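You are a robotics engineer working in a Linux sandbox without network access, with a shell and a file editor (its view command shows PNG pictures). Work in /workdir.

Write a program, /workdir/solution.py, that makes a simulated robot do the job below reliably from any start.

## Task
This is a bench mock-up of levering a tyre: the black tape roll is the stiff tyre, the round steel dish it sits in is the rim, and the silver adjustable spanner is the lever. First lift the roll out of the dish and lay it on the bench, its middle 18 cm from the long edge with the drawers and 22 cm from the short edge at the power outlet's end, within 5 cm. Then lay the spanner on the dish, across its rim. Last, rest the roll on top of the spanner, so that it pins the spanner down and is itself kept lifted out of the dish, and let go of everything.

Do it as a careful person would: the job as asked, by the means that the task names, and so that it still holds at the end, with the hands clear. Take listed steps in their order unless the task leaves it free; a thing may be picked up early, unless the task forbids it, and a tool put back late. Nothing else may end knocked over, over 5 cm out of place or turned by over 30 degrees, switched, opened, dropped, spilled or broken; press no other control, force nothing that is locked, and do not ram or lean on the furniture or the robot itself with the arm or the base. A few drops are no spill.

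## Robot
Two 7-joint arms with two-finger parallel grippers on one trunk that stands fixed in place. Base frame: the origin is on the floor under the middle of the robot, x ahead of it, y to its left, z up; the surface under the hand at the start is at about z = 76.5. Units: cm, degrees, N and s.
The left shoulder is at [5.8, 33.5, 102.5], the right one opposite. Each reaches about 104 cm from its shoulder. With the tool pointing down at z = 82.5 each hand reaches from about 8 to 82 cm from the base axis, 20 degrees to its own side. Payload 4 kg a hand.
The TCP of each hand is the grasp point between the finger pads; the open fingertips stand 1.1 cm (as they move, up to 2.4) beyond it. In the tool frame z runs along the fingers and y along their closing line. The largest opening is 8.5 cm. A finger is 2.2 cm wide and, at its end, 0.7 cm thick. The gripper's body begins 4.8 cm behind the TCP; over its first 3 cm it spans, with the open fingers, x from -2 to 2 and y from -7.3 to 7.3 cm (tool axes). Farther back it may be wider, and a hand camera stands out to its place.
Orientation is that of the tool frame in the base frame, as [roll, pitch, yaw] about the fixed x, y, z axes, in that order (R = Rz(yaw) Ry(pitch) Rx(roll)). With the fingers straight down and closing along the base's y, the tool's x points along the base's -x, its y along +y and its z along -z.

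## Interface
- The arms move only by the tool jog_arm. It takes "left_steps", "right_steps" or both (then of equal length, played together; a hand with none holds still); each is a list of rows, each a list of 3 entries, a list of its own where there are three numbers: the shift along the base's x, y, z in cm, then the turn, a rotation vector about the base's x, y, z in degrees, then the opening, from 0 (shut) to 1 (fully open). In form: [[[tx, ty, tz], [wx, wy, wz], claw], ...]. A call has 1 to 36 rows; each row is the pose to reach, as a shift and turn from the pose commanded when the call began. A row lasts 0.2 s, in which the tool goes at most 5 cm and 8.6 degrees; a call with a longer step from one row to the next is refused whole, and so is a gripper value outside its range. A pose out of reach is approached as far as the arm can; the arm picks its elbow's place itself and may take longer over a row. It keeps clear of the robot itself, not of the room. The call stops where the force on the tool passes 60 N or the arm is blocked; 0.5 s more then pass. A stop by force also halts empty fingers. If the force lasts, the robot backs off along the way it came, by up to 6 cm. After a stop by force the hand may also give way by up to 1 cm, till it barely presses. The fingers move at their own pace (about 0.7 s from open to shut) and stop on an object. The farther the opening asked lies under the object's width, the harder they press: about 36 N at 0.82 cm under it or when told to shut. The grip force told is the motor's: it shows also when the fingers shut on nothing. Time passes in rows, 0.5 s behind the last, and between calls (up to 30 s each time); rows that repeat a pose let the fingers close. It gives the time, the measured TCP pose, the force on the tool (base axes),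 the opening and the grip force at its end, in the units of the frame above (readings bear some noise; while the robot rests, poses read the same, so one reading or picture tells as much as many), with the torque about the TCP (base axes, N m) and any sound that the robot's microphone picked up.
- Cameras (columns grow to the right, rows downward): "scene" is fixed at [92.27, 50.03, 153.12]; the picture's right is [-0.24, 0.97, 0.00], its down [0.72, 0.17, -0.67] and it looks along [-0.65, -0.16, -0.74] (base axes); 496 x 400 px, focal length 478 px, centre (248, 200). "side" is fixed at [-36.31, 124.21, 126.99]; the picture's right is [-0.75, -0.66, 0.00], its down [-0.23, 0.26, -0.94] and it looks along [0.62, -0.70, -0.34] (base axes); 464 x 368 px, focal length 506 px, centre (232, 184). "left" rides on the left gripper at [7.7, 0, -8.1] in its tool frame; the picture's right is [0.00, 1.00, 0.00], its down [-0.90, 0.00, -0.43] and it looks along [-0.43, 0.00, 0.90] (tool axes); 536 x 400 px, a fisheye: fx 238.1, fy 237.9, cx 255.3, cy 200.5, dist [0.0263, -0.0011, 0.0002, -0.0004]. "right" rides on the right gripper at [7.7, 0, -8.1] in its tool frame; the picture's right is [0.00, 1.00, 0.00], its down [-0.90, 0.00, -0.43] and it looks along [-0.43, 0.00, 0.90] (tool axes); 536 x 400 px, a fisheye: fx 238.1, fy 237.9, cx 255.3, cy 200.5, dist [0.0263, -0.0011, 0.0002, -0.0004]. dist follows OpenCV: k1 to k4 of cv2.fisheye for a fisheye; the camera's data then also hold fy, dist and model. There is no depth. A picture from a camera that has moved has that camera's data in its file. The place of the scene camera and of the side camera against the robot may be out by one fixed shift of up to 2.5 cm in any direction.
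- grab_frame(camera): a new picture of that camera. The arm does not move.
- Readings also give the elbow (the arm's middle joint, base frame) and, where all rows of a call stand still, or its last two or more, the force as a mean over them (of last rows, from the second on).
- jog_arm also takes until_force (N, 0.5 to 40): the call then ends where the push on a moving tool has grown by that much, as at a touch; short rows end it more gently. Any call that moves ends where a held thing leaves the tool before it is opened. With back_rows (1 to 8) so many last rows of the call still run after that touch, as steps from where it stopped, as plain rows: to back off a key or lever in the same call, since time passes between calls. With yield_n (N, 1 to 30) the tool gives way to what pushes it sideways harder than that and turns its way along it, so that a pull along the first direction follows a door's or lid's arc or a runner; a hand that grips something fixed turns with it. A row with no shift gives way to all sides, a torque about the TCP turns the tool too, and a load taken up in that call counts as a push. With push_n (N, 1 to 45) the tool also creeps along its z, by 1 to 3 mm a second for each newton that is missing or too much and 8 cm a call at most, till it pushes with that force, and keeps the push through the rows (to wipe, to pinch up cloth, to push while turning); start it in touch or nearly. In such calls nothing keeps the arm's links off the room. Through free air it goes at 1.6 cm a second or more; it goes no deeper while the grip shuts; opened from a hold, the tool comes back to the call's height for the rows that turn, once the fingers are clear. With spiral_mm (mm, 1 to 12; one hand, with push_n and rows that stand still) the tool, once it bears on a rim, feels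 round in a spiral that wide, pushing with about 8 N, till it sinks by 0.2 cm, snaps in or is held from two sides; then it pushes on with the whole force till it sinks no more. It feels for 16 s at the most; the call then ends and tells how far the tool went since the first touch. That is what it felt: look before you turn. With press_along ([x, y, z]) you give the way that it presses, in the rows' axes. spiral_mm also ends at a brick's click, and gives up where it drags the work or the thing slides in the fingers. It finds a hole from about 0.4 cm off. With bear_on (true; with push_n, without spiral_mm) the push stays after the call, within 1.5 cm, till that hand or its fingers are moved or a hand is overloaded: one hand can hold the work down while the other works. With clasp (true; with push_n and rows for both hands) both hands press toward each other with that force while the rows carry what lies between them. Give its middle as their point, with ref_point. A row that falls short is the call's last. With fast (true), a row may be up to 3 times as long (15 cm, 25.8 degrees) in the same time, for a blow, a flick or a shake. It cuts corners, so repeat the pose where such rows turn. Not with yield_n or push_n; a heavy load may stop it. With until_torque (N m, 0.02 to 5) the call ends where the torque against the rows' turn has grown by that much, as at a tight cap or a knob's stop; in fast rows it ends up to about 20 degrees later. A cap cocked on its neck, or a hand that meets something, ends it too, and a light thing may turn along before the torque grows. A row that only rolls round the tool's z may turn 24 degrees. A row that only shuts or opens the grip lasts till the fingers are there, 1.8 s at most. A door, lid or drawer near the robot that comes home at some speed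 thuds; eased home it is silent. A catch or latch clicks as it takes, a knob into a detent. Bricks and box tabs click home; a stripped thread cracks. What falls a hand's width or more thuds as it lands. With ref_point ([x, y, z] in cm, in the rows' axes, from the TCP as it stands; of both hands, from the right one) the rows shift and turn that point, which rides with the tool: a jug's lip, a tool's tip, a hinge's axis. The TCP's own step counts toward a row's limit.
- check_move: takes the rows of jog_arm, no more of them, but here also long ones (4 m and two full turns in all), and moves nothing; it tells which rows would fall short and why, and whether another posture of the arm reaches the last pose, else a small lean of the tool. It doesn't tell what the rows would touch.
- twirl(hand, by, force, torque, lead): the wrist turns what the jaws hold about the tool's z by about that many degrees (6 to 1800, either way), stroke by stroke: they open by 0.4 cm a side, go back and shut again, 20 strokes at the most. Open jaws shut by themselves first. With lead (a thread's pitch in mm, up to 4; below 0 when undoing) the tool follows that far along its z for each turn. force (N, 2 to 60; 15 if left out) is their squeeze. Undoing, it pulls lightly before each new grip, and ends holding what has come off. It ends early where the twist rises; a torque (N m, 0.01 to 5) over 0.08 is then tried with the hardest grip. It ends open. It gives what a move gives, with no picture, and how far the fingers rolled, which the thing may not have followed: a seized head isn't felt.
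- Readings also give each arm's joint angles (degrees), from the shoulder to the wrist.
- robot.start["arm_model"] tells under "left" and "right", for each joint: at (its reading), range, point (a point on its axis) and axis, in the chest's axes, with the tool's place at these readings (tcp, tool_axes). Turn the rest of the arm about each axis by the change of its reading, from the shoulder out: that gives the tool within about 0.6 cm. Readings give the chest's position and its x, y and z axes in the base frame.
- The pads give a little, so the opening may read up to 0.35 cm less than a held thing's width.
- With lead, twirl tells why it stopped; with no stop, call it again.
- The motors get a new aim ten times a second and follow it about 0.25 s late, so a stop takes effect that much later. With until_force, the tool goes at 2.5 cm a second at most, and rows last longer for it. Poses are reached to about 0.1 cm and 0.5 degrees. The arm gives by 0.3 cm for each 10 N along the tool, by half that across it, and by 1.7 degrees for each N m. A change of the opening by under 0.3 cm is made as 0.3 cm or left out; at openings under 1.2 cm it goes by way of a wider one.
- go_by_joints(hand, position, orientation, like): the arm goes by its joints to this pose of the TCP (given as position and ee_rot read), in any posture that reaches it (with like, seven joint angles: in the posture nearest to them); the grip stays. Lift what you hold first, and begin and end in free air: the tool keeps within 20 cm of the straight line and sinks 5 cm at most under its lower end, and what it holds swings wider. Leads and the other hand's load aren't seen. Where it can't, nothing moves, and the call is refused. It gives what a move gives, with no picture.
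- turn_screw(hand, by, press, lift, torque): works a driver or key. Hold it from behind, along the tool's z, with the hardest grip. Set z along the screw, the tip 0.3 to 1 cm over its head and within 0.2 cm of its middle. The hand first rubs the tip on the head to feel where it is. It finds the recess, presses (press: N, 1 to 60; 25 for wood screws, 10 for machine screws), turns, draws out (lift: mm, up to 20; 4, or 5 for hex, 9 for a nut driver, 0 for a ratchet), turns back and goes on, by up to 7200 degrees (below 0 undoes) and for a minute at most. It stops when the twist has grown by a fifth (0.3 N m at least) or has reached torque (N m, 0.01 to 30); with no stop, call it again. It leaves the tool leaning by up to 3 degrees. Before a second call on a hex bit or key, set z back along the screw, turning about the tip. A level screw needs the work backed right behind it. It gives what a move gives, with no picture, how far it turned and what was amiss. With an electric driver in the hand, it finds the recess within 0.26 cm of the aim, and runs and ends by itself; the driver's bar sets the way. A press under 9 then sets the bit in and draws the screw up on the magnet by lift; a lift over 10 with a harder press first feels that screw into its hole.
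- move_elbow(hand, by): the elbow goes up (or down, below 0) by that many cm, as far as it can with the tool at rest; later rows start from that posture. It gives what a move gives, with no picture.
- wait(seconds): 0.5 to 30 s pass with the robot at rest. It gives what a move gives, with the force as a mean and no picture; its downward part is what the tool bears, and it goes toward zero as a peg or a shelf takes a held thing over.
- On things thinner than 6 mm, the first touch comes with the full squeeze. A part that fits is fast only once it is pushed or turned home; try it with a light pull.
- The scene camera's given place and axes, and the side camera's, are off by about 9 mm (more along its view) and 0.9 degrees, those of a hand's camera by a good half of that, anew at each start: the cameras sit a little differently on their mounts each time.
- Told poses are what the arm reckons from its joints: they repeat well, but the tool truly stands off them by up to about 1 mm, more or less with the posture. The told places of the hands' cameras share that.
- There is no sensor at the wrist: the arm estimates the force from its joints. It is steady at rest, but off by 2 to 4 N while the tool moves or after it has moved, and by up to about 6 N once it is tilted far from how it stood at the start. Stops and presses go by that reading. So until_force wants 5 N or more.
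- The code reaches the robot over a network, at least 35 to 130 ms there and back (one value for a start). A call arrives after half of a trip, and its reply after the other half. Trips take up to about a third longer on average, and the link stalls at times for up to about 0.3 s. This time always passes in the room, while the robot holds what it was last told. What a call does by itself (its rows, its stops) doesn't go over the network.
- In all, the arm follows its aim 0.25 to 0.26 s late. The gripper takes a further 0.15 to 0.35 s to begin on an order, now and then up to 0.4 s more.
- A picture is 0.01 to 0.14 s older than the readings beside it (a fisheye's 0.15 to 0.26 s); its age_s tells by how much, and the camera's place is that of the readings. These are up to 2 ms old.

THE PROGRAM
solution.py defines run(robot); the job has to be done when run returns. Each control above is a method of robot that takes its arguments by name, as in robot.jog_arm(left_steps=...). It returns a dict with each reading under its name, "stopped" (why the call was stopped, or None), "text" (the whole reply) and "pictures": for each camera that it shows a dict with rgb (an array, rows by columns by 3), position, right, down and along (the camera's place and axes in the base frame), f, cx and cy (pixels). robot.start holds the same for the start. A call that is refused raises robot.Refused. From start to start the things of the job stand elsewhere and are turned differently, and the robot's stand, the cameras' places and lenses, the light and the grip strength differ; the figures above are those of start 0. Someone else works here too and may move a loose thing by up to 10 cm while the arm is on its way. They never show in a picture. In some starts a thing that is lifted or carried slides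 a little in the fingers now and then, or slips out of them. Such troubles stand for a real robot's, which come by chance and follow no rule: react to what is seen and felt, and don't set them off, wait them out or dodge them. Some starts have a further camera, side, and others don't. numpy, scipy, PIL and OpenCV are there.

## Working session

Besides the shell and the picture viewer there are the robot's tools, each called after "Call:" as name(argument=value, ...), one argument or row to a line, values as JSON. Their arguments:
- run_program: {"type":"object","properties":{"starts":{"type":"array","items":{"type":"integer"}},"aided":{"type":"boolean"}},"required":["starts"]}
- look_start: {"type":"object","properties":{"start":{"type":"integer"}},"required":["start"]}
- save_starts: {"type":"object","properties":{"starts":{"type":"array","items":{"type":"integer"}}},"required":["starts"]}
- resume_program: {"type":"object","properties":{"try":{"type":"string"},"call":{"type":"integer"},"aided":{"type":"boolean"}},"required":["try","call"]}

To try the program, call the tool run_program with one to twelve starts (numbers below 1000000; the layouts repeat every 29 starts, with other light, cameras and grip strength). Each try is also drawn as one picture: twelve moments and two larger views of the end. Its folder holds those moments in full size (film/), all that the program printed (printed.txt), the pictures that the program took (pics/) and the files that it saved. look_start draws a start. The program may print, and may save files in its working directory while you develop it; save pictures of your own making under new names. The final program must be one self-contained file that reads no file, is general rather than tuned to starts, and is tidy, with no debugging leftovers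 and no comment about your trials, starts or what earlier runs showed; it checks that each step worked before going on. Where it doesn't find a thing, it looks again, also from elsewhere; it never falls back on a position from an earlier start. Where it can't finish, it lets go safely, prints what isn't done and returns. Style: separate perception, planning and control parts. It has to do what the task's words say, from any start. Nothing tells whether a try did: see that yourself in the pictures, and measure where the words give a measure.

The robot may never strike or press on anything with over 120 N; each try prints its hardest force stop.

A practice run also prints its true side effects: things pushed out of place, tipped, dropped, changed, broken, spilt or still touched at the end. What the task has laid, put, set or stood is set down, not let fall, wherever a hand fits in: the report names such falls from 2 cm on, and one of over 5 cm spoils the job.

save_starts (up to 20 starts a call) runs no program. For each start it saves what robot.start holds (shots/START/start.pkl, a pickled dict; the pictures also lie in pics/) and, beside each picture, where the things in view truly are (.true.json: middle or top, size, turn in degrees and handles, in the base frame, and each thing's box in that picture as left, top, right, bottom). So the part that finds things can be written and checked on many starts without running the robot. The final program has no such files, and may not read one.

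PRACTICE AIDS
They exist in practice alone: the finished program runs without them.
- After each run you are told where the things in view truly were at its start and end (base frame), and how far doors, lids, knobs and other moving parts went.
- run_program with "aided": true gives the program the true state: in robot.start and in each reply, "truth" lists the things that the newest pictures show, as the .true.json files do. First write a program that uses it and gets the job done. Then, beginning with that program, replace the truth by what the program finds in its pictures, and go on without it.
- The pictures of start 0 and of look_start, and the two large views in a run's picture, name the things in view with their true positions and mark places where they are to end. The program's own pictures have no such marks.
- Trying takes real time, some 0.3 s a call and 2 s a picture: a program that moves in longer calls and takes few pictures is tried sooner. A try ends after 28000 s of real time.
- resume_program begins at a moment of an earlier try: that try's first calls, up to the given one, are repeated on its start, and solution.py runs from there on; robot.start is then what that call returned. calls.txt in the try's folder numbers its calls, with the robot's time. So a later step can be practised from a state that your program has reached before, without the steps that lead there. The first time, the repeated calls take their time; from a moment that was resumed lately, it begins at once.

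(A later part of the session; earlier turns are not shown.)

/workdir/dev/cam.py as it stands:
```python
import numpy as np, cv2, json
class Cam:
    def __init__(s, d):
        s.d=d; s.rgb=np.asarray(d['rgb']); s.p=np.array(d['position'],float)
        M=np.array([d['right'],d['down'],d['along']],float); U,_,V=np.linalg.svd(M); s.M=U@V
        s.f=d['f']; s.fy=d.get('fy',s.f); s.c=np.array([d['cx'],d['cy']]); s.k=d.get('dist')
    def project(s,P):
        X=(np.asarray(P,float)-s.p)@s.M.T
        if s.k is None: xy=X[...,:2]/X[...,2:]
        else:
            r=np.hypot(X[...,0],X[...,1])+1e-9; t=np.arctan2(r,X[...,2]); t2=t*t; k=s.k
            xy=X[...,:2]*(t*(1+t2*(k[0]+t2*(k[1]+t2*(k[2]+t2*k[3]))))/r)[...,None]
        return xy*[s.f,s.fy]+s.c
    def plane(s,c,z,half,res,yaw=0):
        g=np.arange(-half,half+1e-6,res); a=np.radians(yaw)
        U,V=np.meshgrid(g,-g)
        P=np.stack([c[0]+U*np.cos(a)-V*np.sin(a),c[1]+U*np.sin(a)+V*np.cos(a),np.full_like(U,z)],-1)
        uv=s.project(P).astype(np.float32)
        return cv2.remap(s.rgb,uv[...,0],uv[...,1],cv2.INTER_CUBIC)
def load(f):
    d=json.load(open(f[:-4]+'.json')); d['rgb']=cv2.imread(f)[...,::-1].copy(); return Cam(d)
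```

Call:
run_program(
  starts=[0,3],
  aided=true,
)

```text
start 0: the program ran to its end; ended at 843 s after 589 calls; force stops 0; side effects: none; picture: runs/015_start0/film.png
truly, at the start (base frame, cm): gaffer tape roll middle [44.0, 43.0, 79.1], turned -90.0 degrees; workbench front top [36.0, 69.0, 76.5], turned -90.0 degrees; adjustable spanner middle [38.1, 66.9, 77.3], turned -146.0 degrees; steel parts dish middle [44.0, 43.0, 78.6], turned -90.0 degrees; medium lag bolt middle [57.0, 52.7, 77.3], turned -90.0 degrees; short lag bolt middle [61.5, 54.2, 77.3], turned -90.0 degrees; grey thermometer trigger middle [54.9, 78.7, 78.6], slid to -0.0 (shut 0.0, open 0.7); infrared thermometer middle [56.1, 77.2, 78.6], turned 180.0 degrees; impact socket middle [68.0, 68.0, 78.4], turned -90.0 degrees; impact socket middle [66.5, 74.0, 78.5], turned -90.0 degrees; flat washer middle [68.5, 48.0, 76.6], turned -90.0 degrees; middle bench drawer middle [38.2, 69.5, 65.5], slid to 0.0 (shut 0.0, open 32.0); flat washer middle [69.3, 43.8, 76.6], turned -90.0 degrees; wood chip middle [74.0, 66.5, 76.6], turned 53.0 degrees; flat washer middle [68.5, 39.6, 76.6], turned -90.0 degrees; wood chip middle [75.0, 80.0, 77.8], turned 50.0 degrees
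truly, at the end (base frame, cm): gaffer tape roll middle [44.3, 43.0, 83.0], turned -50.0 degrees; workbench front top [36.0, 69.0, 76.5], turned -90.0 degrees; adjustable spanner middle [44.6, 43.3, 81.4], turned -166.0 degrees; steel parts dish middle [44.0, 43.0, 78.6], turned -90.0 degrees; battery charger middle [75.0, 21.0, 81.8], turned -90.0 degrees; flat washer middle [68.5, 39.6, 76.6], turned -90.0 degrees; flat washer middle [69.3, 43.8, 76.6], turned -90.0 degrees; medium lag bolt middle [57.0, 52.7, 77.3], turned -90.0 degrees; flat washer middle [68.5, 48.0, 76.6], turned -90.0 degrees; short lag bolt middle [61.5, 54.2, 77.3], turned -90.0 degrees; right bench drawer middle [38.2, 27.7, 65.5], slid to 0.0 (shut 0.0, open 32.0); battery pack middle [83.9, 44.2, 78.9], turned 70.0 degrees; battery charger cord middle [83.2, 9.5, 77.3]; battery charger plug middle [87.3, 6.0, 82.9], turned -90.0 degrees
truly, parts that move: grey thermometer trigger slides from 0 (shut) to 7 (open) mm: -0 at the start, -0 to -0 on the way, -0 at the end; middle bench drawer slides from 0 (shut) to 320 (open) mm: 0 at the start, 0 to 0 on the way, 0 at the end; right bench drawer slides from 0 (shut) to 320 (open) mm: 0 at the start, 0 to 0 on the way, 0 at the end; grey thermometer unit key slides from 0 (shut) to 2 (open) mm: -0 at the start, -0 to -0 on the way, -0 at the end
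Setback: the fingers met something on their way to the roll.
Setback: the fingers met something on their way to the roll.
Setback: the dish is not to be seen.
Setback: the dish is not to be seen.
Setback: the dish is not to be seen.
Setback: the dish is not to be seen.
Setback: the dish is not to be seen.
Setback: the dish is not to be seen.
Setback: the dish is not to be seen.
Setback: the dish is not to be seen.
Setback: the dish is not to be seen.
Setback: the dish is not to be seen.
Setback: the dish is not to be seen.
Not done: lay the spanner across the dish; rest the roll on the spanner.

start 3: the program ran to its end; ended at 678 s after 369 calls; force stops 0; side effects: none; picture: runs/015_start3/film.png
truly, at the start (base frame, cm): gaffer tape roll middle [72.1, 2.8, 79.1], turned -135.0 degrees; workbench front top [84.8, 26.9, 76.5], turned -135.0 degrees; adjustable spanner middle [93.2, 27.7, 77.3], turned -128.0 degrees; steel parts dish middle [72.1, 2.8, 78.6], turned -135.0 degrees; right bench drawer middle [57.2, -3.9, 65.5], slid to 0.0 (shut 0.0, open 32.0); battery charger middle [78.5, -34.6, 81.8], turned -135.0 degrees; flat washer middle [87.0, -16.9, 76.6], turned -135.0 degrees
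truly, at the end (base frame, cm): gaffer tape roll middle [72.6, 2.7, 83.0], turned -136.0 degrees; workbench front top [84.8, 26.9, 76.5], turned -135.0 degrees; adjustable spanner middle [72.9, 2.7, 81.4], turned 154.0 degrees; steel parts dish middle [72.1, 2.8, 78.6], turned -135.0 degrees; medium lag bolt middle [88.2, 0.5, 77.3], turned -135.0 degrees; short lag bolt middle [92.4, -1.6, 77.3], turned -135.0 degrees; flat washer middle [87.0, -16.9, 76.6], turned -135.0 degrees; flat washer middle [93.0, -10.9, 76.6], turned -135.0 degrees; flat washer middle [90.6, -14.5, 76.6], turned -135.0 degrees; right bench drawer middle [57.2, -3.9, 65.5], slid to 0.0 (shut 0.0, open 32.0); battery charger plug middle [76.6, -53.9, 82.9], turned -135.0 degrees; impact socket middle [106.8, 3.6, 78.4], turned -135.0 degrees; middle bench drawer middle [86.7, 25.7, 65.5], slid to 0.0 (shut 0.0, open 32.0)
truly, parts that move: right bench drawer slides from 0 (shut) to 320 (open) mm: 0 at the start, 0 to 0 on the way, 0 at the end; middle bench drawer slides from 0 (shut) to 320 (open) mm: 0 at the start, 0 to 0 on the way, 0 at the end; grey thermometer trigger slides from 0 (shut) to 7 (open) mm: -0 at the start, -0 to -0 on the way, -0 at the end
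Setback: the fingers missed the spanner.
Setback: the fingers missed the spanner.
Setback: the fingers missed the spanner.
Setback: the fingers missed the spanner.
Setback: the arm stopped in row 9 (left hand): the arm was blocked.
Setback: the spanner met nothing to rest on.
Setback: the arm stopped in row 9 (left hand): the arm was blocked.
Setback: the arm stopped in row 9 (left hand): the arm was blocked.
Done.
```

```bash
cd /workdir && head -70 runs/015_start0/trace.txt; echo ======; cat runs/015_start3/trace.txt
```

```text
t18 locate roll <[44.55 42.71 76.5 ] y0.0 l0.0 s0.63> TRUE [44.0, 43.0, 79.1] y-90.0 t0 pic 1
survey [-0.54  0.57 -0.99 -0.02  0.04  0.01] <[43.94 43.09 77.9 ] y0.0 l0.0 s0.72> corner <[23.07 -0.68 76.5 ] y-90.1 l0.0 s0.67> rest [41.09 21.3  76.5 ]
t68 locate roll <[43.94 43.1  77.9 ] y0.0 l0.0 s0.82> TRUE [44.0, 43.0, 79.1] y-90.0 t0 pic 8
t70 locate dish <[43.93 43.06 76.5 ] y0.0 l0.0 s0.80> TRUE [44.0, 43.0, 78.6] y-90.0 t0 pic 9
t71 locate roll <[43.93 43.08 77.9 ] y0.0 l0.0 s0.84> TRUE [44.0, 43.0, 79.1] y-90.0 t0 pic 10
grip <[42.94 46.99 80.96] [14. -0. -0.]> o2.7 True 0.0 local [-0.98  3.91  3.06] skew 14.11
still roll 0.82 0.03
STOP stopped in row 4 (left hand): the force on the tool changed by as much as was asked; the commanded pose now lies on the row's line, as far along as the tool got <[42.89 47.48 82.42] [14.  0.  0.]> 2.69
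LET GO
t90 locate roll <[43.94 43.08 77.9 ] y0.0 l0.0 s0.82> TRUE [44.0, 43.0, 79.1] y-90.0 t0 pic 12
t92 locate dish <[43.96 43.1  76.5 ] y0.0 l0.0 s0.79> TRUE [44.0, 43.0, 78.6] y-90.0 t0 pic 13
t93 locate roll <[43.92 43.08 77.9 ] y0.0 l0.0 s0.82> TRUE [44.0, 43.0, 79.1] y-90.0 t0 pic 14
grip <[44.94 39.17 80.96] [14. -0. -0.]> o2.7 True 0.0 local [ 1.02 -3.91  3.06] skew 14.12
still roll 0.82 0.01
STOP stopped in row 4 (left hand): the force on the tool changed by as much as was asked; the commanded pose now lies on the row's line, as far along as the tool got <[45.09 38.66 82.41] [14.  0. -1.]> 2.69
LET GO
t111 locate roll <[43.93 43.08 77.9 ] y0.0 l0.0 s0.83> TRUE [44.0, 43.0, 79.1] y-90.0 t0 pic 16
t114 locate dish <[43.96 43.07 76.5 ] y0.0 l0.0 s0.81> TRUE [44.0, 43.0, 78.6] y-90.0 t0 pic 17
t115 locate roll <[43.95 43.07 77.9 ] y0.0 l0.0 s0.84> TRUE [44.0, 43.0, 79.1] y-90.0 t0 pic 18
grip <[42.19 39.43 80.96] [-26.  -0.  -0.]> o2.7 True 0.0 local [-1.76 -3.64  3.06] skew -25.91
still roll 0.72 0.07
shut 1.93 36.20 [-0.02 -0.08  0.07]
held <[44.15 43.7  81.8 ] y0.0 l0.2 s0.77> w 1.93 TRUE [44.3, 43.5, 83.1] y-91.0 t0 pic 20
held <[41.21 21.27 77.91] y8.0 l0.4 s0.75> w 1.93 TRUE [41.3, 21.1, 79.2] y-83.0 t0 pic 21
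STOP stopped in row 11 (left hand): the force on the tool changed by as much as was asked; the commanded pose now lies on the row's line, as far along as the tool got <[39.71 16.74 79.66] [-18.   0.  -0.]> 1.93
lower <[39.69 16.79 79.71] [-18.   0.  -0.]> [ 0.02 -0.05 -0.05] 0.40 -0.40 0.40 w 1.93
t153 locate roll <[41.15 21.22 76.5 ] y0.0 l0.0 s0.72> TRUE [41.2, 21.1, 77.7] y-83.0 t0 pic 22
t157 locate dish <[43.9  43.13 76.5 ] y0.0 l0.0 s0.70> TRUE [44.0, 43.0, 78.6] y-90.0 t0 pic 23
t161 locate spanner <[38.22 66.66 76.5 ] y-147.6 l0.0 s0.64> TRUE [38.1, 66.9, 77.3] y-146.0 t0 pic 25
t164 locate spanner <[38.23 66.65 76.5 ] y-147.5 l0.0 s0.66> TRUE [38.1, 66.9, 77.3] y-146.0 t0 pic 26
grip <[38.14 66.59 78.95] [32. -0. -0.]> o4.4 True 0.0 local [0.1  0.   2.45] skew 0.00
still spanner 0.14 0.17
t182 locate spanner <[37.54 58.19 76.5 ] y-140.9 l0.0 s0.72> TRUE [37.4, 58.3, 77.3] y-140.0 t0 pic 29
grip <[37.46 58.12 78.95] [39. -0. -0.]> o4.4 True 0.0 local [ 0.1  -0.    2.45] skew 0.00
still spanner 0.80 0.38
shut 2.07 36.00 [ 0.06  0.04 -0.01]
held <[37.34 58.25 82.09] y-139.4 l0.9 s0.80> w 2.07 TRUE [37.4, 58.3, 82.8] y-140.0 t0 pic 31
held <[44.29 43.31 81.97] y-166.1 l0.1 s0.70> w 2.07 TRUE [44.4, 43.3, 82.7] y-166.0 t1 pic 32
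still dish 0.73 0.17
STOP stopped in row 11 (left hand): the force on the tool changed by as much as was asked; the commanded pose now lies on the row's line, as far along as the tool got <[44.51 43.23 83.1 ] [14. -0.  0.]> 2.07
lower <[44.46 43.21 83.03] [14. -0.  0.]> [0.05 0.02 0.07] 0.00 -0.40 -0.50 w 2.07
t215 locate roll <[41.14 21.22 76.5 ] y0.0 l0.0 s0.72> TRUE [41.2, 21.1, 77.7] y-83.0 t0 pic 33
t219 locate dish <[43.88 43.12 76.5 ] y0.0 l0.0 s0.58> TRUE [44.0, 43.0, 78.6] y-90.0 t0 pic 34
t220 locate spanner <[44.53 43.23 80.35] y-166.6 l0.6 s0.77> TRUE [44.6, 43.3, 81.4] y-166.0 t0 pic 35
t224 locate roll <[41.15 21.23 76.5 ] y0.0 l0.0 s0.73> TRUE [41.2, 21.1, 77.7] y-83.0 t0 pic 36
grip <[42.67 25.59 79.26] [-19.  -0.  -0.]> o4.0 True 0.0 local [1.52 4.36 2.76] skew -19.15
still roll 0.80 0.03
shut 1.93 35.80 [-0.05  0.07  0.04]
held <[41.13 21.35 83.11] y0.0 l0.4 s0.84> w 1.93 TRUE [41.2, 21.2, 84.3] y-83.0 t0 pic 38
held <[44.08 43.22 82.76] y33.6 l3.0 s0.72> w 1.93 TRUE [44.3, 43.1, 84.0] y-50.0 t3 pic 39
still spanner 0.63 1.02
STOP stopped in row 8 (left hand): the force on the tool changed by as much as was asked; the commanded pose now lies on the row's line, as far along as the tool got <[43.15 47.47 84.64] [14. -3.  0.]> 1.93
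lower <[43.1  47.53 84.35] [14. -3.  0.]> [ 0.05 -0.06  0.29] 0.10 -0.10 0.60 w 1.93
t256 locate roll <[44.18 43.04 81.72] y-0.0 l2.2 s0.68> TRUE [44.3, 43.0, 83.0] y-50.0 t3 pic 40
LET GO
t310 locate roll <[44.18 43.08 81.73] y-0.0 l1.8 s0.74> TRUE [44.3, 43.0, 83.0] y-50.0 t3 pic 56
LET GO
t365 locate roll <[44.18 43.06 81.69] y0.2 l2.2 s0.71> TRUE [44.3, 43.0, 83.0] y-50.0 t3 pic 72
LET GO
t420 locate roll <[44.16 43.07 81.73] y0.1 l2.0 s0.74> TRUE [44.3, 43.0, 83.0] y-50.0 t3 pic 88
LET GO
t474 locate roll <[44.16 43.05 81.7 ] y-0.2 l2.2 s0.75> TRUE [44.3, 43.0, 83.0] y-50.0 t3 pic 104
LET GO
t524 locate roll <[44.19 43.06 81.71] y-0.2 l1.7 s0.73> TRUE [44.3, 43.0, 83.0] y-50.0 t3 pic 119
LET GO
t580 locate roll <[44.19 43.07 81.71] y0.1 l2.1 s0.74> TRUE [44.3, 43.0, 83.0] y-50.0 t3 pic 135
LET GO
t634 locate roll <[44.17 43.06 81.75] y-0.0 l2.2 s0.77> TRUE [44.3, 43.0, 83.0] y-50.0 t3 pic 151
LET GO
t684 locate roll <[44.16 43.06 81.72] y0.2 l2.2 s0.75> TRUE [44.3, 43.0, 83.0] y-50.0 t3 pic 166
======
t18 locate roll <[71.73  2.71 77.9 ] y0.0 l0.0 s0.79> TRUE [72.1, 2.8, 79.1] y-135.0 t0 pic 1
survey [ 0.16 -0.13  0.18 -0.13 -0.48 -0.05] <[71.86  2.73 77.9 ] y0.0 l0.0 s0.71> corner <[ 26.21 -13.19  76.5 ] y-135.4 l0.0 s0.62> rest [ 54.51 -10.57  76.5 ]
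t53 locate roll <[71.77  2.7  77.9 ] y0.0 l0.0 s0.79> TRUE [72.1, 2.8, 79.1] y-135.0 t0 pic 8
t56 locate dish <[71.79  2.71 76.5 ] y0.0 l0.0 s0.74> TRUE [72.1, 2.8, 78.6] y-135.0 t0 pic 9
t57 locate roll <[71.79  2.69 77.9 ] y0.0 l0.0 s0.75> TRUE [72.1, 2.8, 79.1] y-135.0 t0 pic 10
grip <[72.43  6.71 81.  ] [-10.   2.  -0.]> o2.7 True 0.0 local [0.64 4.02 3.1 ] skew -9.63
still roll 0.82 0.06
shut 1.89 21.60 [0.02 0.1  0.04]
held <[71.67  2.12 81.91] y-0.0 l0.3 s0.74> w 1.89 TRUE [72.0, 2.2, 83.1] y-136.0 t0 pic 12
held <[ 54.49 -10.66  77.84] y-32.1 l0.1 s0.77> w 1.89 TRUE [54.9, -10.6, 79.0] y-168.0 t0 pic 13
STOP stopped in row 12 (left hand): the force on the tool changed by as much as was asked; the commanded pose now lies on the row's line, as far along as the tool got <[57.66 -7.01 79.63] [-42.   2.  -0.]> 1.89
lower <[57.64 -7.01 79.63] [-42.   2.  -0.]> [0.02 0.   0.  ] 1.00 0.90 2.50 w 1.89
t95 locate roll <[ 54.54 -10.54  76.5 ] y0.0 l0.0 s0.68> TRUE [54.9, -10.5, 77.7] y-168.0 t0 pic 14
t101 locate dish <[71.81  2.76 76.5 ] y0.0 l0.0 s0.71> TRUE [72.1, 2.8, 78.6] y-135.0 t0 pic 15
t105 locate spanner <[93.02 27.6  76.5 ] y-129.0 l0.0 s0.83> TRUE [93.2, 27.7, 77.3] y-128.0 t0 pic 17
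t108 locate spanner <[92.99 27.58 76.5 ] y-128.9 l0.0 s0.85> TRUE [93.2, 27.7, 77.3] y-128.0 t0 pic 18
grip <[92.17 26.95 79.08] [36. 42. -0.]> o5.1 False 0.0 local [ 1.01 -0.24  2.58] skew -15.00
still spanner 0.69 0.09
LET GO
t136 locate roll <[ 54.54 -10.56  76.5 ] y0.0 l0.0 s0.68> TRUE [54.9, -10.5, 77.7] y-168.0 t0 pic 20
t140 locate dish <[71.82  2.73 76.5 ] y0.0 l0.0 s0.69> TRUE [72.1, 2.8, 78.6] y-135.0 t0 pic 21
t147 locate spanner <[101.92  28.77  76.5 ] y-117.8 l0.0 s0.82> TRUE [102.2, 29.0, 77.3] y-117.0 t0 pic 23
t149 locate spanner <[101.94  28.79  76.5 ] y-117.8 l0.0 s0.81> TRUE [102.2, 29.0, 77.3] y-117.0 t0 pic 24
grip <[101.07  29.04  78.83] [17. 56. -0.]> o6.3 False 0.0 local [ 0.19 -0.89  2.33] skew -45.00
still spanner 0.72 0.16
LET GO
t176 locate roll <[ 54.54 -10.55  76.5 ] y0.0 l0.0 s0.68> TRUE [54.9, -10.5, 77.7] y-168.0 t0 pic 26
t182 locate dish <[71.82  2.72 76.5 ] y0.0 l0.0 s0.71> TRUE [72.1, 2.8, 78.6] y-135.0 t0 pic 27
t185 locate spanner <[101.87  29.5   76.5 ] y-123.1 l0.0 s0.82> TRUE [102.1, 29.7, 77.3] y-123.0 t0 pic 28
t188 locate spanner <[101.85  29.48  76.5 ] y-123.1 l0.0 s0.83> TRUE [102.1, 29.7, 77.3] y-123.0 t0 pic 29
grip <[101.06  29.75  78.87] [15. 54. -0.]> o7.1 False 0.0 local [ 0.2  -0.81  2.37] skew -42.00
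still spanner 0.67 0.20
LET GO
t213 locate roll <[ 54.56 -10.58  76.5 ] y0.0 l0.0 s0.69> TRUE [54.9, -10.5, 77.7] y-168.0 t0 pic 31
t217 locate dish <[71.79  2.74 76.5 ] y0.0 l0.0 s0.70> TRUE [72.1, 2.8, 78.6] y-135.0 t0 pic 32
t222 locate spanner <[101.62  30.27  76.5 ] y-127.5 l0.0 s0.80> TRUE [101.9, 30.5, 77.3] y-127.0 t0 pic 33
t224 locate spanner <[101.66  30.31  76.5 ] y-127.5 l0.0 s0.83> TRUE [101.9, 30.5, 77.3] y-127.0 t0 pic 34
grip <[100.46  29.96  78.92] [14. 52. -0.]> o5.6 False 0.0 local [ 1.01 -0.74  2.42] skew -39.00
still spanner 0.68 0.20
LET GO
t250 locate roll <[ 54.56 -10.56  76.5 ] y0.0 l0.0 s0.69> TRUE [54.9, -10.5, 77.7] y-168.0 t0 pic 36
t254 locate dish <[71.8   2.74 76.5 ] y0.0 l0.0 s0.71> TRUE [72.1, 2.8, 78.6] y-135.0 t0 pic 37
t258 locate spanner <[102.22  29.43  76.5 ] y-135.0 l0.0 s0.78> TRUE [102.4, 29.6, 77.3] y-135.0 t0 pic 38
t261 locate spanner <[102.18  29.35  76.5 ] y-135.0 l0.0 s0.79> TRUE [102.4, 29.6, 77.3] y-135.0 t0 pic 39
grip <[100.94  28.97  78.87] [15. 54.  0.]> o6.0 False 0.0 local [ 1.15 -0.61  2.37] skew -30.00
still spanner 0.61 0.26
shut 2.27 21.90 [ 0.04 -0.04  0.28]
t284 locate spanner <[102.26  29.35  76.5 ] y-141.3 l0.0 s0.77> TRUE [102.5, 29.5, 77.3] y-141.0 t0 pic 41
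grip <[101.01  28.98  78.87] [15. 54.  0.]> o5.6 False 0.0 local [ 1.21 -0.49  2.37] skew -24.00
still spanner 0.63 0.18
shut 2.20 21.90 [ 0.12 -0.02  0.22]
t309 locate spanner <[102.33  29.28  76.5 ] y-148.4 l0.0 s0.78> TRUE [102.6, 29.5, 77.3] y-148.0 t0 pic 43
grip <[101.09  29.01  78.92] [11. 52. -0.]> o5.4 False 0.0 local [ 1.19 -0.42  2.42] skew -21.00
still spanner 0.62 0.21
shut 2.24 21.80 [0.01 0.   0.13]
t332 locate spanner <[102.36  29.34  76.5 ] y-153.8 l0.0 s0.80> TRUE [102.6, 29.6, 77.3] y-154.0 t0 pic 45
grip <[101.09  29.    78.87] [14. 54. -0.]> o4.9 False 0.0 local [ 1.29 -0.25  2.37] skew -12.00
still spanner 0.63 0.13
shut 2.20 21.70 [-0.06 -0.02  0.03]
t356 locate spanner <[102.35  29.3   76.5 ] y-155.7 l0.0 s0.78> TRUE [102.6, 29.5, 77.3] y-155.0 t0 pic 47
grip <[101.11  29.07  78.92] [ 9. 52. -0.]> o5.1 False 0.0 local [ 1.23 -0.3   2.42] skew -15.00
still spanner 0.68 0.16
shut 2.20 21.70 [ 0.02 -0.04  0.09]
t380 locate spanner <[102.36  29.28  76.5 ] y-159.9 l0.0 s0.80> TRUE [102.6, 29.5, 77.3] y-160.0 t0 pic 49
grip <[101.09  28.95  78.87] [14. 54. -0.]> o4.6 True 0.0 local [ 1.31 -0.13  2.37] skew -6.00
still spanner 0.62 0.27
shut 2.13 21.90 [-0.01  0.02  0.02]
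STOP stopped in row 9 (left hand): the arm was blocked; the commanded pose is now the measured one <[100.27  29.2   80.15] [13. 51.  2.]> 2.13
LET GO
t414 locate roll <[ 54.52 -10.57  76.5 ] y0.0 l0.0 s0.69> TRUE [54.9, -10.5, 77.7] y-168.0 t0 pic 51
t418 locate dish <[71.79  2.74 76.5 ] y0.0 l0.0 s0.71> TRUE [72.1, 2.8, 78.6] y-135.0 t0 pic 52
t422 locate spanner <[101.35  29.79  76.5 ] y-162.3 l0.0 s0.75> TRUE [101.6, 29.9, 77.3] y-162.0 t0 pic 53
t425 locate spanner <[101.33  29.77  76.5 ] y-162.3 l0.0 s0.75> TRUE [101.6, 29.9, 77.3] y-162.0 t0 pic 54
grip <[100.14  29.51  78.95] [12. 50. -0.]> o4.6 True 0.0 local [ 1.22 -0.12  2.45] skew -6.00
still spanner 0.65 0.11
shut 2.17 22.00 [-0.03  0.02  0.03]
held <[101.15  29.82  80.9 ] y-162.7 l4.8 s0.71> w 2.13 TRUE [101.5, 30.0, 82.5] y-162.0 t0 pic 56
held <[72.24  2.77 81.62] y159.0 l2.6 s0.59> w 2.13 TRUE [72.8, 2.7, 83.3] y161.0 t4 pic 57
still dish 0.71 0.17
LET GO
t482 locate roll <[ 54.52 -10.56  76.5 ] y0.0 l0.0 s0.69> TRUE [54.9, -10.5, 77.7] y-168.0 t0 pic 58
t486 locate dish <[71.79  2.74 76.5 ] y0.0 l0.0 s0.68> TRUE [72.1, 2.8, 78.6] y-135.0 t0 pic 59
t490 locate spanner <[101.55  29.98  76.5 ] y-166.2 l0.0 s0.73> TRUE [101.8, 30.2, 77.3] y-166.0 t0 pic 60
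t492 locate spanner <[101.51  29.99  76.5 ] y-166.2 l0.0 s0.74> TRUE [101.8, 30.2, 77.3] y-166.0 t0 pic 61
grip <[100.31  29.75  78.95] [11. 50. -0.]> o4.5 True 0.0 local [ 1.22 -0.06  2.45] skew -3.00
still spanner 0.64 0.07
shut 2.06 21.30 [-0.02 -0.03  0.04]
STOP stopped in row 9 (left hand): the arm was blocked; the commanded pose is now the measured one <[99.71 29.9  81.39] [10. 48.  1.]> 2.06
STOP stopped in row 3 (left hand): the force on the tool changed by as much as was asked; the commanded pose now lies on the row's line, as far along as the tool got <[100.55  29.72  78.97] [11. 51. -0.]> 2.06
LET GO
t534 locate roll <[ 54.55 -10.55  76.5 ] y0.0 l0.0 s0.70> TRUE [54.9, -10.5, 77.7] y-168.0 t0 pic 63
t538 locate dish <[71.79  2.71 76.5 ] y0.0 l0.0 s0.69> TRUE [72.1, 2.8, 78.6] y-135.0 t0 pic 64
t541 locate spanner <[101.8   29.81  76.5 ] y-166.9 l0.0 s0.76> TRUE [102.1, 30.1, 77.3] y-167.0 t0 pic 65
t544 locate spanner <[101.84  29.83  76.5 ] y-166.9 l0.0 s0.76> TRUE [102.1, 30.1, 77.3] y-167.0 t0 pic 66
grip <[100.64  29.61  78.95] [10. 50. -0.]> o4.5 True 0.0 local [ 1.22 -0.06  2.45] skew -3.00
still spanner 0.68 0.14
shut 2.06 21.80 [-0.03  0.   -0.02]
STOP stopped in row 9 (left hand): the arm was blocked; the commanded pose is now the measured one <[99.87 29.69 80.78] [10. 48.  1.]> 2.06
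STOP stopped in row 5 (left hand): the arm was blocked; the commanded pose is now the measured one <[99.02 29.83 81.07] [ 9. 46.  2.]> 2.06
LET GO
t578 locate roll <[ 54.52 -10.56  76.5 ] y0.0 l0.0 s0.68> TRUE [54.9, -10.5, 77.7] y-168.0 t0 pic 68
t582 locate dish <[71.81  2.72 76.5 ] y0.0 l0.0 s0.70> TRUE [72.1, 2.8, 78.6] y-135.0 t0 pic 69
t586 locate spanner <[100.16  29.97  76.5 ] y-167.9 l0.0 s0.74> TRUE [100.4, 30.2, 77.3] y-168.0 t0 pic 70
t588 locate spanner <[100.18  29.96  76.5 ] y-167.9 l0.0 s0.78> TRUE [100.4, 30.2, 77.3] y-168.0 t0 pic 71
grip <[99.08 29.72 79.03] [12. 46. -0.]> o4.4 True 0.0 local [1.13 0.   2.53] skew 0.00
still spanner 0.68 0.12
shut 2.06 21.60 [0.01 0.   0.07]
held <[100.08  29.95  81.46] y-168.5 l3.9 s0.65> w 2.06 TRUE [100.5, 30.1, 82.9] y-168.0 t0 pic 73
held <[72.35  2.34 82.16] y154.5 l1.4 s0.61> w 2.06 TRUE [73.0, 2.5, 83.3] y155.0 t4 pic 74
still dish 0.72 0.17
STOP stopped in row 17 (left hand): the force on the tool changed by as much as was asked; the commanded pose now lies on the row's line, as far along as the tool got <[71.55  2.95 83.37] [-26.  44.  -0.]> 2.06
lower <[71.5   2.98 83.81] [-26.  43.  -0.]> [ 0.05 -0.03 -0.44] 1.60 0.80 1.00 w 2.06
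t629 locate roll <[ 54.55 -10.58  76.5 ] y0.0 l0.0 s0.69> TRUE [54.9, -10.5, 77.7] y-168.0 t0 pic 75
t632 locate dish <[71.79  2.69 76.5 ] y0.0 l0.0 s0.57> TRUE [72.1, 2.8, 78.6] y-135.0 t0 pic 76
t634 locate spanner <[72.54  2.39 80.7 ] y153.0 l0.0 s0.75> TRUE [72.9, 2.7, 81.4] y154.0 t0 pic 77
t638 locate roll <[ 54.54 -10.56  76.5 ] y0.0 l0.0 s0.68> TRUE [54.9, -10.5, 77.7] y-168.0 t0 pic 78
grip <[57.52 -7.02 79.38] [-42.   7.  -0.]> o4.0 True 0.0 local [2.97 3.54 2.88] skew -41.93
still roll 0.77 0.04
shut 1.93 21.80 [-0.02 -0.03  0.08]
held <[ 54.49 -10.57  83.44] y0.0 l0.3 s0.71> w 1.93 TRUE [54.9, -10.5, 84.6] y-168.0 t0 pic 80
held <[72.04  2.65 83.09] y30.9 l3.0 s0.73> w 1.93 TRUE [72.4, 2.7, 84.3] y-137.0 t3 pic 81
still spanner 0.64 0.32
STOP stopped in row 12 (left hand): the force on the tool changed by as much as was asked; the commanded pose now lies on the row's line, as far along as the tool got <[73.09  7.18 84.84] [-11.   4.   1.]> 1.93
lower <[73.04  7.19 84.84] [-11.   4.   1.]> [ 0.05 -0.01 -0.  ] 2.40 0.70 2.10 w 1.93
t671 locate roll <[72.17  2.57 81.74] y-0.3 l2.4 s0.80> TRUE [72.6, 2.7, 83.0] y-136.0 t3 pic 82
t673 locate dish <[71.8  2.9 76.5] y0.0 l0.0 s0.46> TRUE [72.1, 2.8, 78.6] y-135.0 t0 pic 83
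t674 locate spanner <[72.58  2.39 80.7 ] y152.9 l0.0 s0.76> TRUE [72.9, 2.7, 81.4] y154.0 t0 pic 84
end t 677.50 3
```

View /workdir/runs/015_start0/film.png

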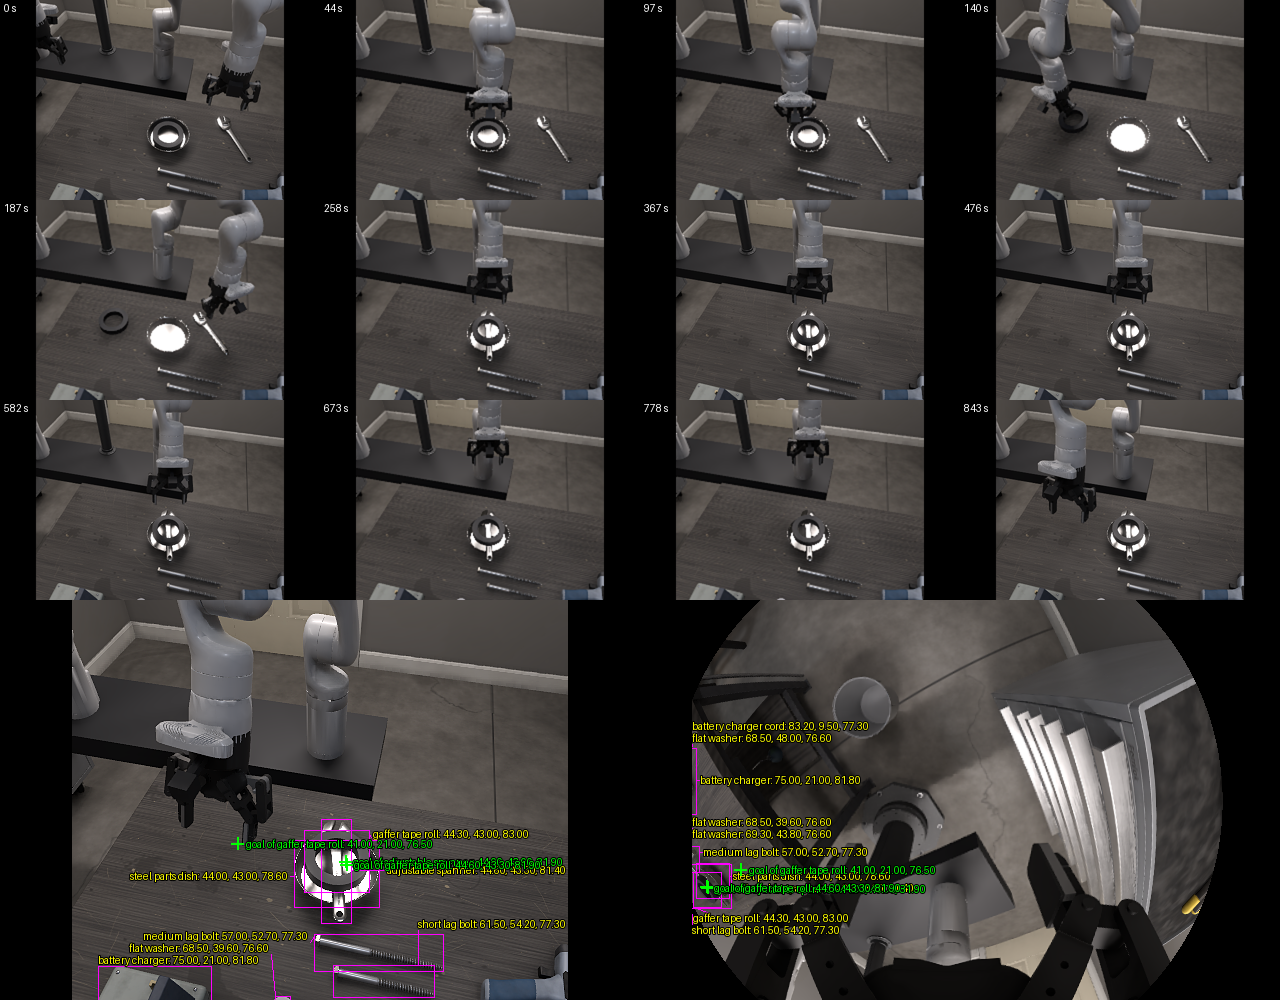

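```bash
cd /workdir && sed -n 1,80p runs/015_start0/calls.txt | cut -c1-260; ls runs/015_start0 | head -20; cat dev/j1.py | head -120
```

```text
1 7.5 s go_by_joints
2 8.6 s jog_arm
3 8.7 s grab_frame
4 16.5 s go_by_joints
5 17.7 s jog_arm
6 17.7 s grab_frame
7 24.5 s go_by_joints
8 25.7 s jog_arm
9 25.7 s grab_frame
10 36.8 s go_by_joints
11 38.0 s jog_arm
12 38.0 s grab_frame
13 43.9 s go_by_joints
14 45.1 s jog_arm
15 45.1 s grab_frame
16 47.1 s jog_arm
17 47.2 s grab_frame
18 54.5 s go_by_joints
19 55.7 s jog_arm
20 55.7 s grab_frame
21 62.1 s go_by_joints
22 63.3 s jog_arm
23 63.4 s grab_frame
24 66.7 s go_by_joints
25 67.8 s jog_arm
26 67.9 s grab_frame
27 69.8 s jog_arm
28 69.9 s grab_frame
29 71.1 s jog_arm
30 71.2 s grab_frame
31 73.9 s jog_arm
32 75.5 s jog_arm
33 78.2 s jog_arm
34 78.3 s grab_frame
35 80.5 s jog_arm
36 81.8 s jog_arm
37 83.6 s jog_arm
38 85.0 s jog_arm
39 86.5 s jog_arm
40 87.7 s jog_arm
41 89.7 s jog_arm
42 89.7 s grab_frame
43 91.7 s jog_arm
44 91.7 s grab_frame
45 93.0 s jog_arm
46 93.1 s grab_frame
47 95.8 s jog_arm
48 97.4 s jog_arm
49 100.2 s jog_arm
50 100.2 s grab_frame
51 102.2 s jog_arm
52 103.6 s jog_arm
53 105.3 s jog_arm
54 106.7 s jog_arm
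55 108.3 s jog_arm
56 109.5 s jog_arm
57 111.4 s jog_arm
58 111.5 s grab_frame
59 113.5 s jog_arm
60 113.5 s grab_frame
61 114.8 s jog_arm
62 114.8 s grab_frame
63 117.8 s jog_arm
64 120.1 s go_by_joints
65 122.9 s jog_arm
66 123.0 s grab_frame
67 125.0 s jog_arm
68 126.8 s jog_arm
69 128.6 s jog_arm
70 130.1 s jog_arm
71 132.3 s jog_arm
72 132.3 s grab_frame
73 136.7 s jog_arm
74 138.6 s jog_arm
75 138.7 s grab_frame
76 140.2 s jog_arm
77 143.0 s jog_arm
78 144.5 s jog_arm
79 146.3 s jog_arm
80 148.1 s jog_arm
calls.txt
film
film.png
log.pkl
pics
printed.txt
solution.py
trace.txt
import pickle
import builtins
_f = open('trace.txt', 'w')
def print(*a): builtins.print(*a, file=_f, flush=True)
def truth(r, name):
    for x in r.get('truth') or []:
        if x['name'] == name: return x
def run(robot):
    arm = Arm(robot, 'left'); other = Arm(robot, 'right'); pl = Planner(arm.shoulder)
    log = []; W = {}
    def note(r):
        for n in ['gaffer tape roll', 'adjustable spanner', 'steel parts dish', 'workbench front']:
            if truth(r, n): W[n] = truth(r, n)
    note(robot.start)
    roll = lambda: Ring(np.array(W['gaffer tape roll']['centre']) + 1.2 * UP, UP)
    dish = lambda: Ring(np.array(W['steel parts dish']['centre']) + 2.1 * UP, UP)
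    span = lambda: Spanner(np.array(W['adjustable spanner']['centre']) - 0.8 * UP, W['adjustable spanner']['yaw'])
    def look(tag, cam='left'):
        r = robot.grab_frame(camera=cam); note(r)
        log.append(dict(tag=tag, pic=r['pictures'][cam], truth=dict(W), opening=arm.opening, pose=(arm.pose.at, arm.pose.axes)))
        p = arm.pose; s = W['adjustable spanner']; t = W['gaffer tape roll']
        print(tag, 't%.0f' % arm.reading['time_s'], p.at, 'y%.1f t%.1f' % (p.yaw, p.tilt), 'w', arm.opening, 'q', [round(q) for q in arm.reading['left_joint angles']], 'R', t['centre'], t['tilt'], 'S', s['centre'], s['yaw'], s['tilt'], 'D', W['steel parts dish']['centre'])
    try:
        other.travel(Pose(np.array([40., -52, 108]), -29, 0)); print(other.reading['right_joint angles'])
        d = dish().top; o = pl.outward(d)
        for k, (dist, turn, slant) in enumerate([(32, 0, 0), (20, 60, 0), (20, -60, 0), (20, 0, -20)]):
            arm.travel(pl.view(d, dist, o + turn, slant)); look('cal%d' % k)
        by = W['workbench front']['yaw']; u = heading(by + 90); v = heading(by + 180)
        b = at_height(W['workbench front']['top'], BENCH_Z)
        goal = b + 5 * u - 48 * v
        for k, back in enumerate([18, 34]):
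            arm.travel(pl.view(at_height(d, BENCH_Z) - back * v - 8 * u, 42)); look('bench%d' % k)
        def take_roll(dest):
            for k in range(3):
                arm.set_opening(8.5)
                g, spoke = pl.roll_grip(roll(), dish(), dest)
                arm.travel(pl.view(roll().top, 20, g.yaw)); look('rollview')
                g, spoke = pl.roll_grip(roll(), dish(), dest); before = roll().top
                inside = level_gap(roll().top, dish().top) < 1.5
                arm.set_opening(2.7 if inside else 4.0)
                arm.travel(g.raised(4.0)); look('rollpre')
                if level_gap(before, roll().top) < 0.2: break
            if inside:
                arm.move(g.raised(1.5), step=0.5, touch=10)
                end = g.shifted((dish().top - roll().top) * [1, 1, 0] - DISH_SLACK * spoke)
                print(arm.move(end.raised(0.7), step=0.2, touch=10), arm.move(end, step=0.2, touch=10))
            else: print(arm.move(g, step=0.5, touch=10))
            arm.set_opening(0); look('rollgrip')
        take_roll(goal)
        arm.move(arm.pose.raised(4.0), step=0.8); look('rolllift')
        down = pl.set_down(arm.pose, roll().top, goal + 2.4 * UP, pl.yaws_near(pl.outward(goal)), 5, 'goal')
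        arm.move(down.raised(5.4), step=1.5); arm.move(down.raised(1.0), step=1); look('rollhover')
        print(arm.move(down.raised(-1), step=0.12, touch=5)); look('rolldown')
        arm.set_opening(3.6); arm.move(arm.pose.raised(5), step=1); arm.set_opening(8.5)
        arm.travel(pl.view(goal, 23)); look('rolllaid')
        for k in range(3):
            g = pl.spanner_grip(span(), dish())
            arm.travel(pl.view(span().foot, 25, g.yaw)); look('spanview')
            g = pl.spanner_grip(span(), dish()); before = span().foot
            print('grip', g, span().coordinates(g.at), wrap(2 * (g.yaw - span().yaw)) / 2)
            arm.travel(g.raised(4.0)); look('spanpre')
            if level_gap(before, span().foot) < 0.2: break
        arm.set_opening(5.5)
        print(arm.move(g, step=0.5, touch=10)); look('spanin')
        arm.set_opening(0); look('spangrip')
        arm.move(arm.pose.raised(5.5), step=0.8); look('spanlift')
        down = pl.set_down(arm.pose, span().point(SPANNER_SEAT), dish().top, pl.yaws_near(pl.outward(d)), 3, 'dish')
        arm.move(down.raised(1.5), step=1.5); look('spanhover')
        down = pl.set_down(arm.pose, span().point(SPANNER_SEAT), dish().top, [arm.pose.yaw], 0, 'dish')
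        arm.move(down.raised(1.0), step=0.5)
        print(arm.move(down.raised(-1), step=0.12, touch=5)); look('spandown')
        arm.set_opening(5); arm.move(arm.pose.raised(5), step=1); arm.set_opening(8.5)
        arm.travel(pl.view(dish().top, 22)); look('spanlaid')
        take_roll(dish().top + 2 * UP)
        arm.move(arm.pose.raised(6.8), step=0.8); look('rolllift')
        sy = span().yaw + (0 if abs(wrap(span().yaw - pl.outward(d))) < 90 else 180)
        down = pl.set_down(arm.pose, roll().top, span().point(SPANNER_SEAT) + 3.7 * UP, pl.yaws_near(sy), 3, 'dish')
        arm.move(down.raised(1.3), step=1.5); look('stackhover')
        print(arm.move(down.raised(-1), step=0.12, touch=5)); look('stackdown')
        arm.set_opening(3.6); look('stackopen'); arm.move(arm.pose.raised(5), step=1); arm.set_opening(8.5)
        arm.travel(pl.view(dish().top + 3 * UP, 22)); look('stacked')
        robot.wait(seconds=5); look('end'); look('end', 'scene')
        print('offset', span().coordinates(roll().top))
    except Setback as e:
        print('SETBACK', e, arm.reading['text']); look('fail')
    pickle.dump(log, open('log.pkl', 'wb'))
```

```bash
cd /workdir && cat dev/t.py dev/data.py; cat mont.py zoom.py 2>/dev/null; ls dev
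```

```text
import sys,time,json,pickle,glob; sys.path[:0]=['/workdir','/workdir/dev']
from mont import mont
from data import logs
for f in sorted(glob.glob('/workdir/src/[0-4]*.py')): exec(compile(open(f).read(),f,'exec'))
log=lambda *a:None
np.set_printoptions(precision=2,suppress=True,linewidth=160)
R,S,D,B='gaffer tape roll','adjustable spanner','steel parts dish','workbench front'
def tr(l,n):
    t=(l['truth'] if 'truth' in l else l)[n]; return Thing.level(np.array(t['centre'])-[0,0,{R:1.2,S:.8,D:2.1}[n]],t['yaw'] if n==S else 0,edges={R:ROLL_EDGES,S:SPANNER_EDGES,D:DISH_EDGES}[n])
def view(l,mount=None):
    v=View(l['pic']); v.rgb=l['pic']['rgb']
    if 'dist' in l['pic']:
        if mount is not None: v.camera.remount(mount)
        v=v.without(*[Frame(*l['pose']).point(*h.T) for h in hand_hulls(l['opening'])])
    return v
def draw(v,items,z=2,crop=None,gain=None):
    im=v.rgb[...,::-1].copy(); im=cv2.convertScaleAbs(im,alpha=gain or 100/np.median(v.grey[v.clear>0]))
    im=cv2.resize(im,None,fx=z,fy=z,interpolation=cv2.INTER_CUBIC)
    c=None
    for p in items:
        if not v.shows(p.outline).mean()>.1: continue
        t=Trace(v,p); s=t.matches(1.0)[1]
        for q,w in zip(t.pixels,s): cv2.circle(im,tuple(np.rint((q+.5)*z-.5).astype(int)),1,(0,255,0) if w>.4 else (0,0,255),-1)
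        if c is None: c=(t.pixels.min(0)+t.pixels.max(0))/2*z
    if crop and c is not None:
        x,y=np.clip(c-crop/2,0,np.array(im.shape[1::-1])-crop).astype(int); im=im[y:y+crop,x:x+crop]
    return im
def shot(i):
    s=pickle.load(open(f'/workdir/shots/{i}/start.pkl','rb'))
    T={}
    for f in glob.glob(f'/workdir/shots/{i}/pics/*.true.json'):
        j=json.load(open(f)); j=j if isinstance(j,list) else j.get('things',j)
        for t in j: T[t['name']]=t
    return s,T
def plot(x,ys,marks=(),w=600,h=300,ymax=None,ymin=0):
    im=np.full((h,w,3),255,np.uint8); ymax=ymax or max(np.max(y) for y in ys)*1.05
    X=lambda x:((np.asarray(x)-x0)/(x1-x0)*w).astype(int); x0,x1=x[0],x[-1]
    for m in marks: cv2.line(im,(int(X(m)),0),(int(X(m)),h),(160,160,160),1)
    for y,c in zip(ys,[(0,0,255),(0,160,0),(255,0,0),(0,0,0),(255,0,255)]):
        cv2.polylines(im,[np.stack([X(x),(h-(y-ymin)/(ymax-ymin)*h).astype(int)],1).astype(np.int32)],False,c,1)
    cv2.rectangle(im,(0,0),(w-1,h-1),(0,0,0)); return im
import pickle,glob,os,numpy as np
def logs(pat='runs/01[12]_start*'):
    out={}
    for d in sorted(glob.glob('/workdir/'+pat)):
        if os.path.exists(d+'/log.pkl'): out[d.split('/')[-1]]=pickle.load(open(d+'/log.pkl','rb'))
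    return out
import sys,cv2,numpy as np
def mont(fs,cols,out,scale=1,labels=None):
    ims=[cv2.imread(f) if isinstance(f,str) else f for f in fs]
    h=max(i.shape[0] for i in ims);w=max(i.shape[1] for i in ims)
    rows=(len(ims)+cols-1)//cols
    M=np.zeros((rows*h,cols*w,3),np.uint8)
    for k,i in enumerate(ims):
        i=i.copy()
        if i.ndim==2: i=cv2.cvtColor(i,cv2.COLOR_GRAY2BGR)
        cv2.putText(i,str(labels[k] if labels else k),(5,20),0,0.6,(0,255,255),2)
        M[k//cols*h:k//cols*h+i.shape[0],k%cols*w:k%cols*w+i.shape[1]]=i
    if scale!=1: M=cv2.resize(M,None,fx=scale,fy=scale,interpolation=cv2.INTER_AREA if scale<1 else cv2.INTER_CUBIC)
    cv2.imwrite(out,M)
import sys,glob,cv2,numpy as np
from mont import mont
# zoom.py run cam idx,idx.. [cols] [scale] [gain] [x0,y0,x1,y1]
run,cam=sys.argv[1:3]; fs=sorted(glob.glob(glob.glob(f'runs/{run}*')[0]+f'/pics/*_{cam}.png'))
idx=range(len(fs)) if sys.argv[3]=='all' else [int(i) for i in sys.argv[3].split(',')]
cols=int(sys.argv[4]); sc=float(sys.argv[5]); gain=float(sys.argv[6])
b=[int(v) for v in sys.argv[7].split(',')] if len(sys.argv)>7 else [0,0,999,999]
ims=[cv2.resize(cv2.convertScaleAbs(cv2.imread(fs[i])[b[1]:b[3],b[0]:b[2]],alpha=gain),None,fx=sc,fy=sc,interpolation=cv2.INTER_CUBIC if sc>1 else cv2.INTER_AREA) for i in idx]
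mont(ims,cols,'v/z.png',1,[f'{i}:'+fs[i].split('/')[-1][:3] for i in idx])
base.py
cam.py
data.py
e1.py
e2.py
e3.py
e4.py
j1.py
j2.py
j3.py
mounts.pkl
old_ctrl.py
old_plan.py
p1.py
p10.py
p2.py
p3.py
p4.py
p5.py
p6.py
p7.py
p8.py
p9.py
q1.py
t.py
tracer.py
```

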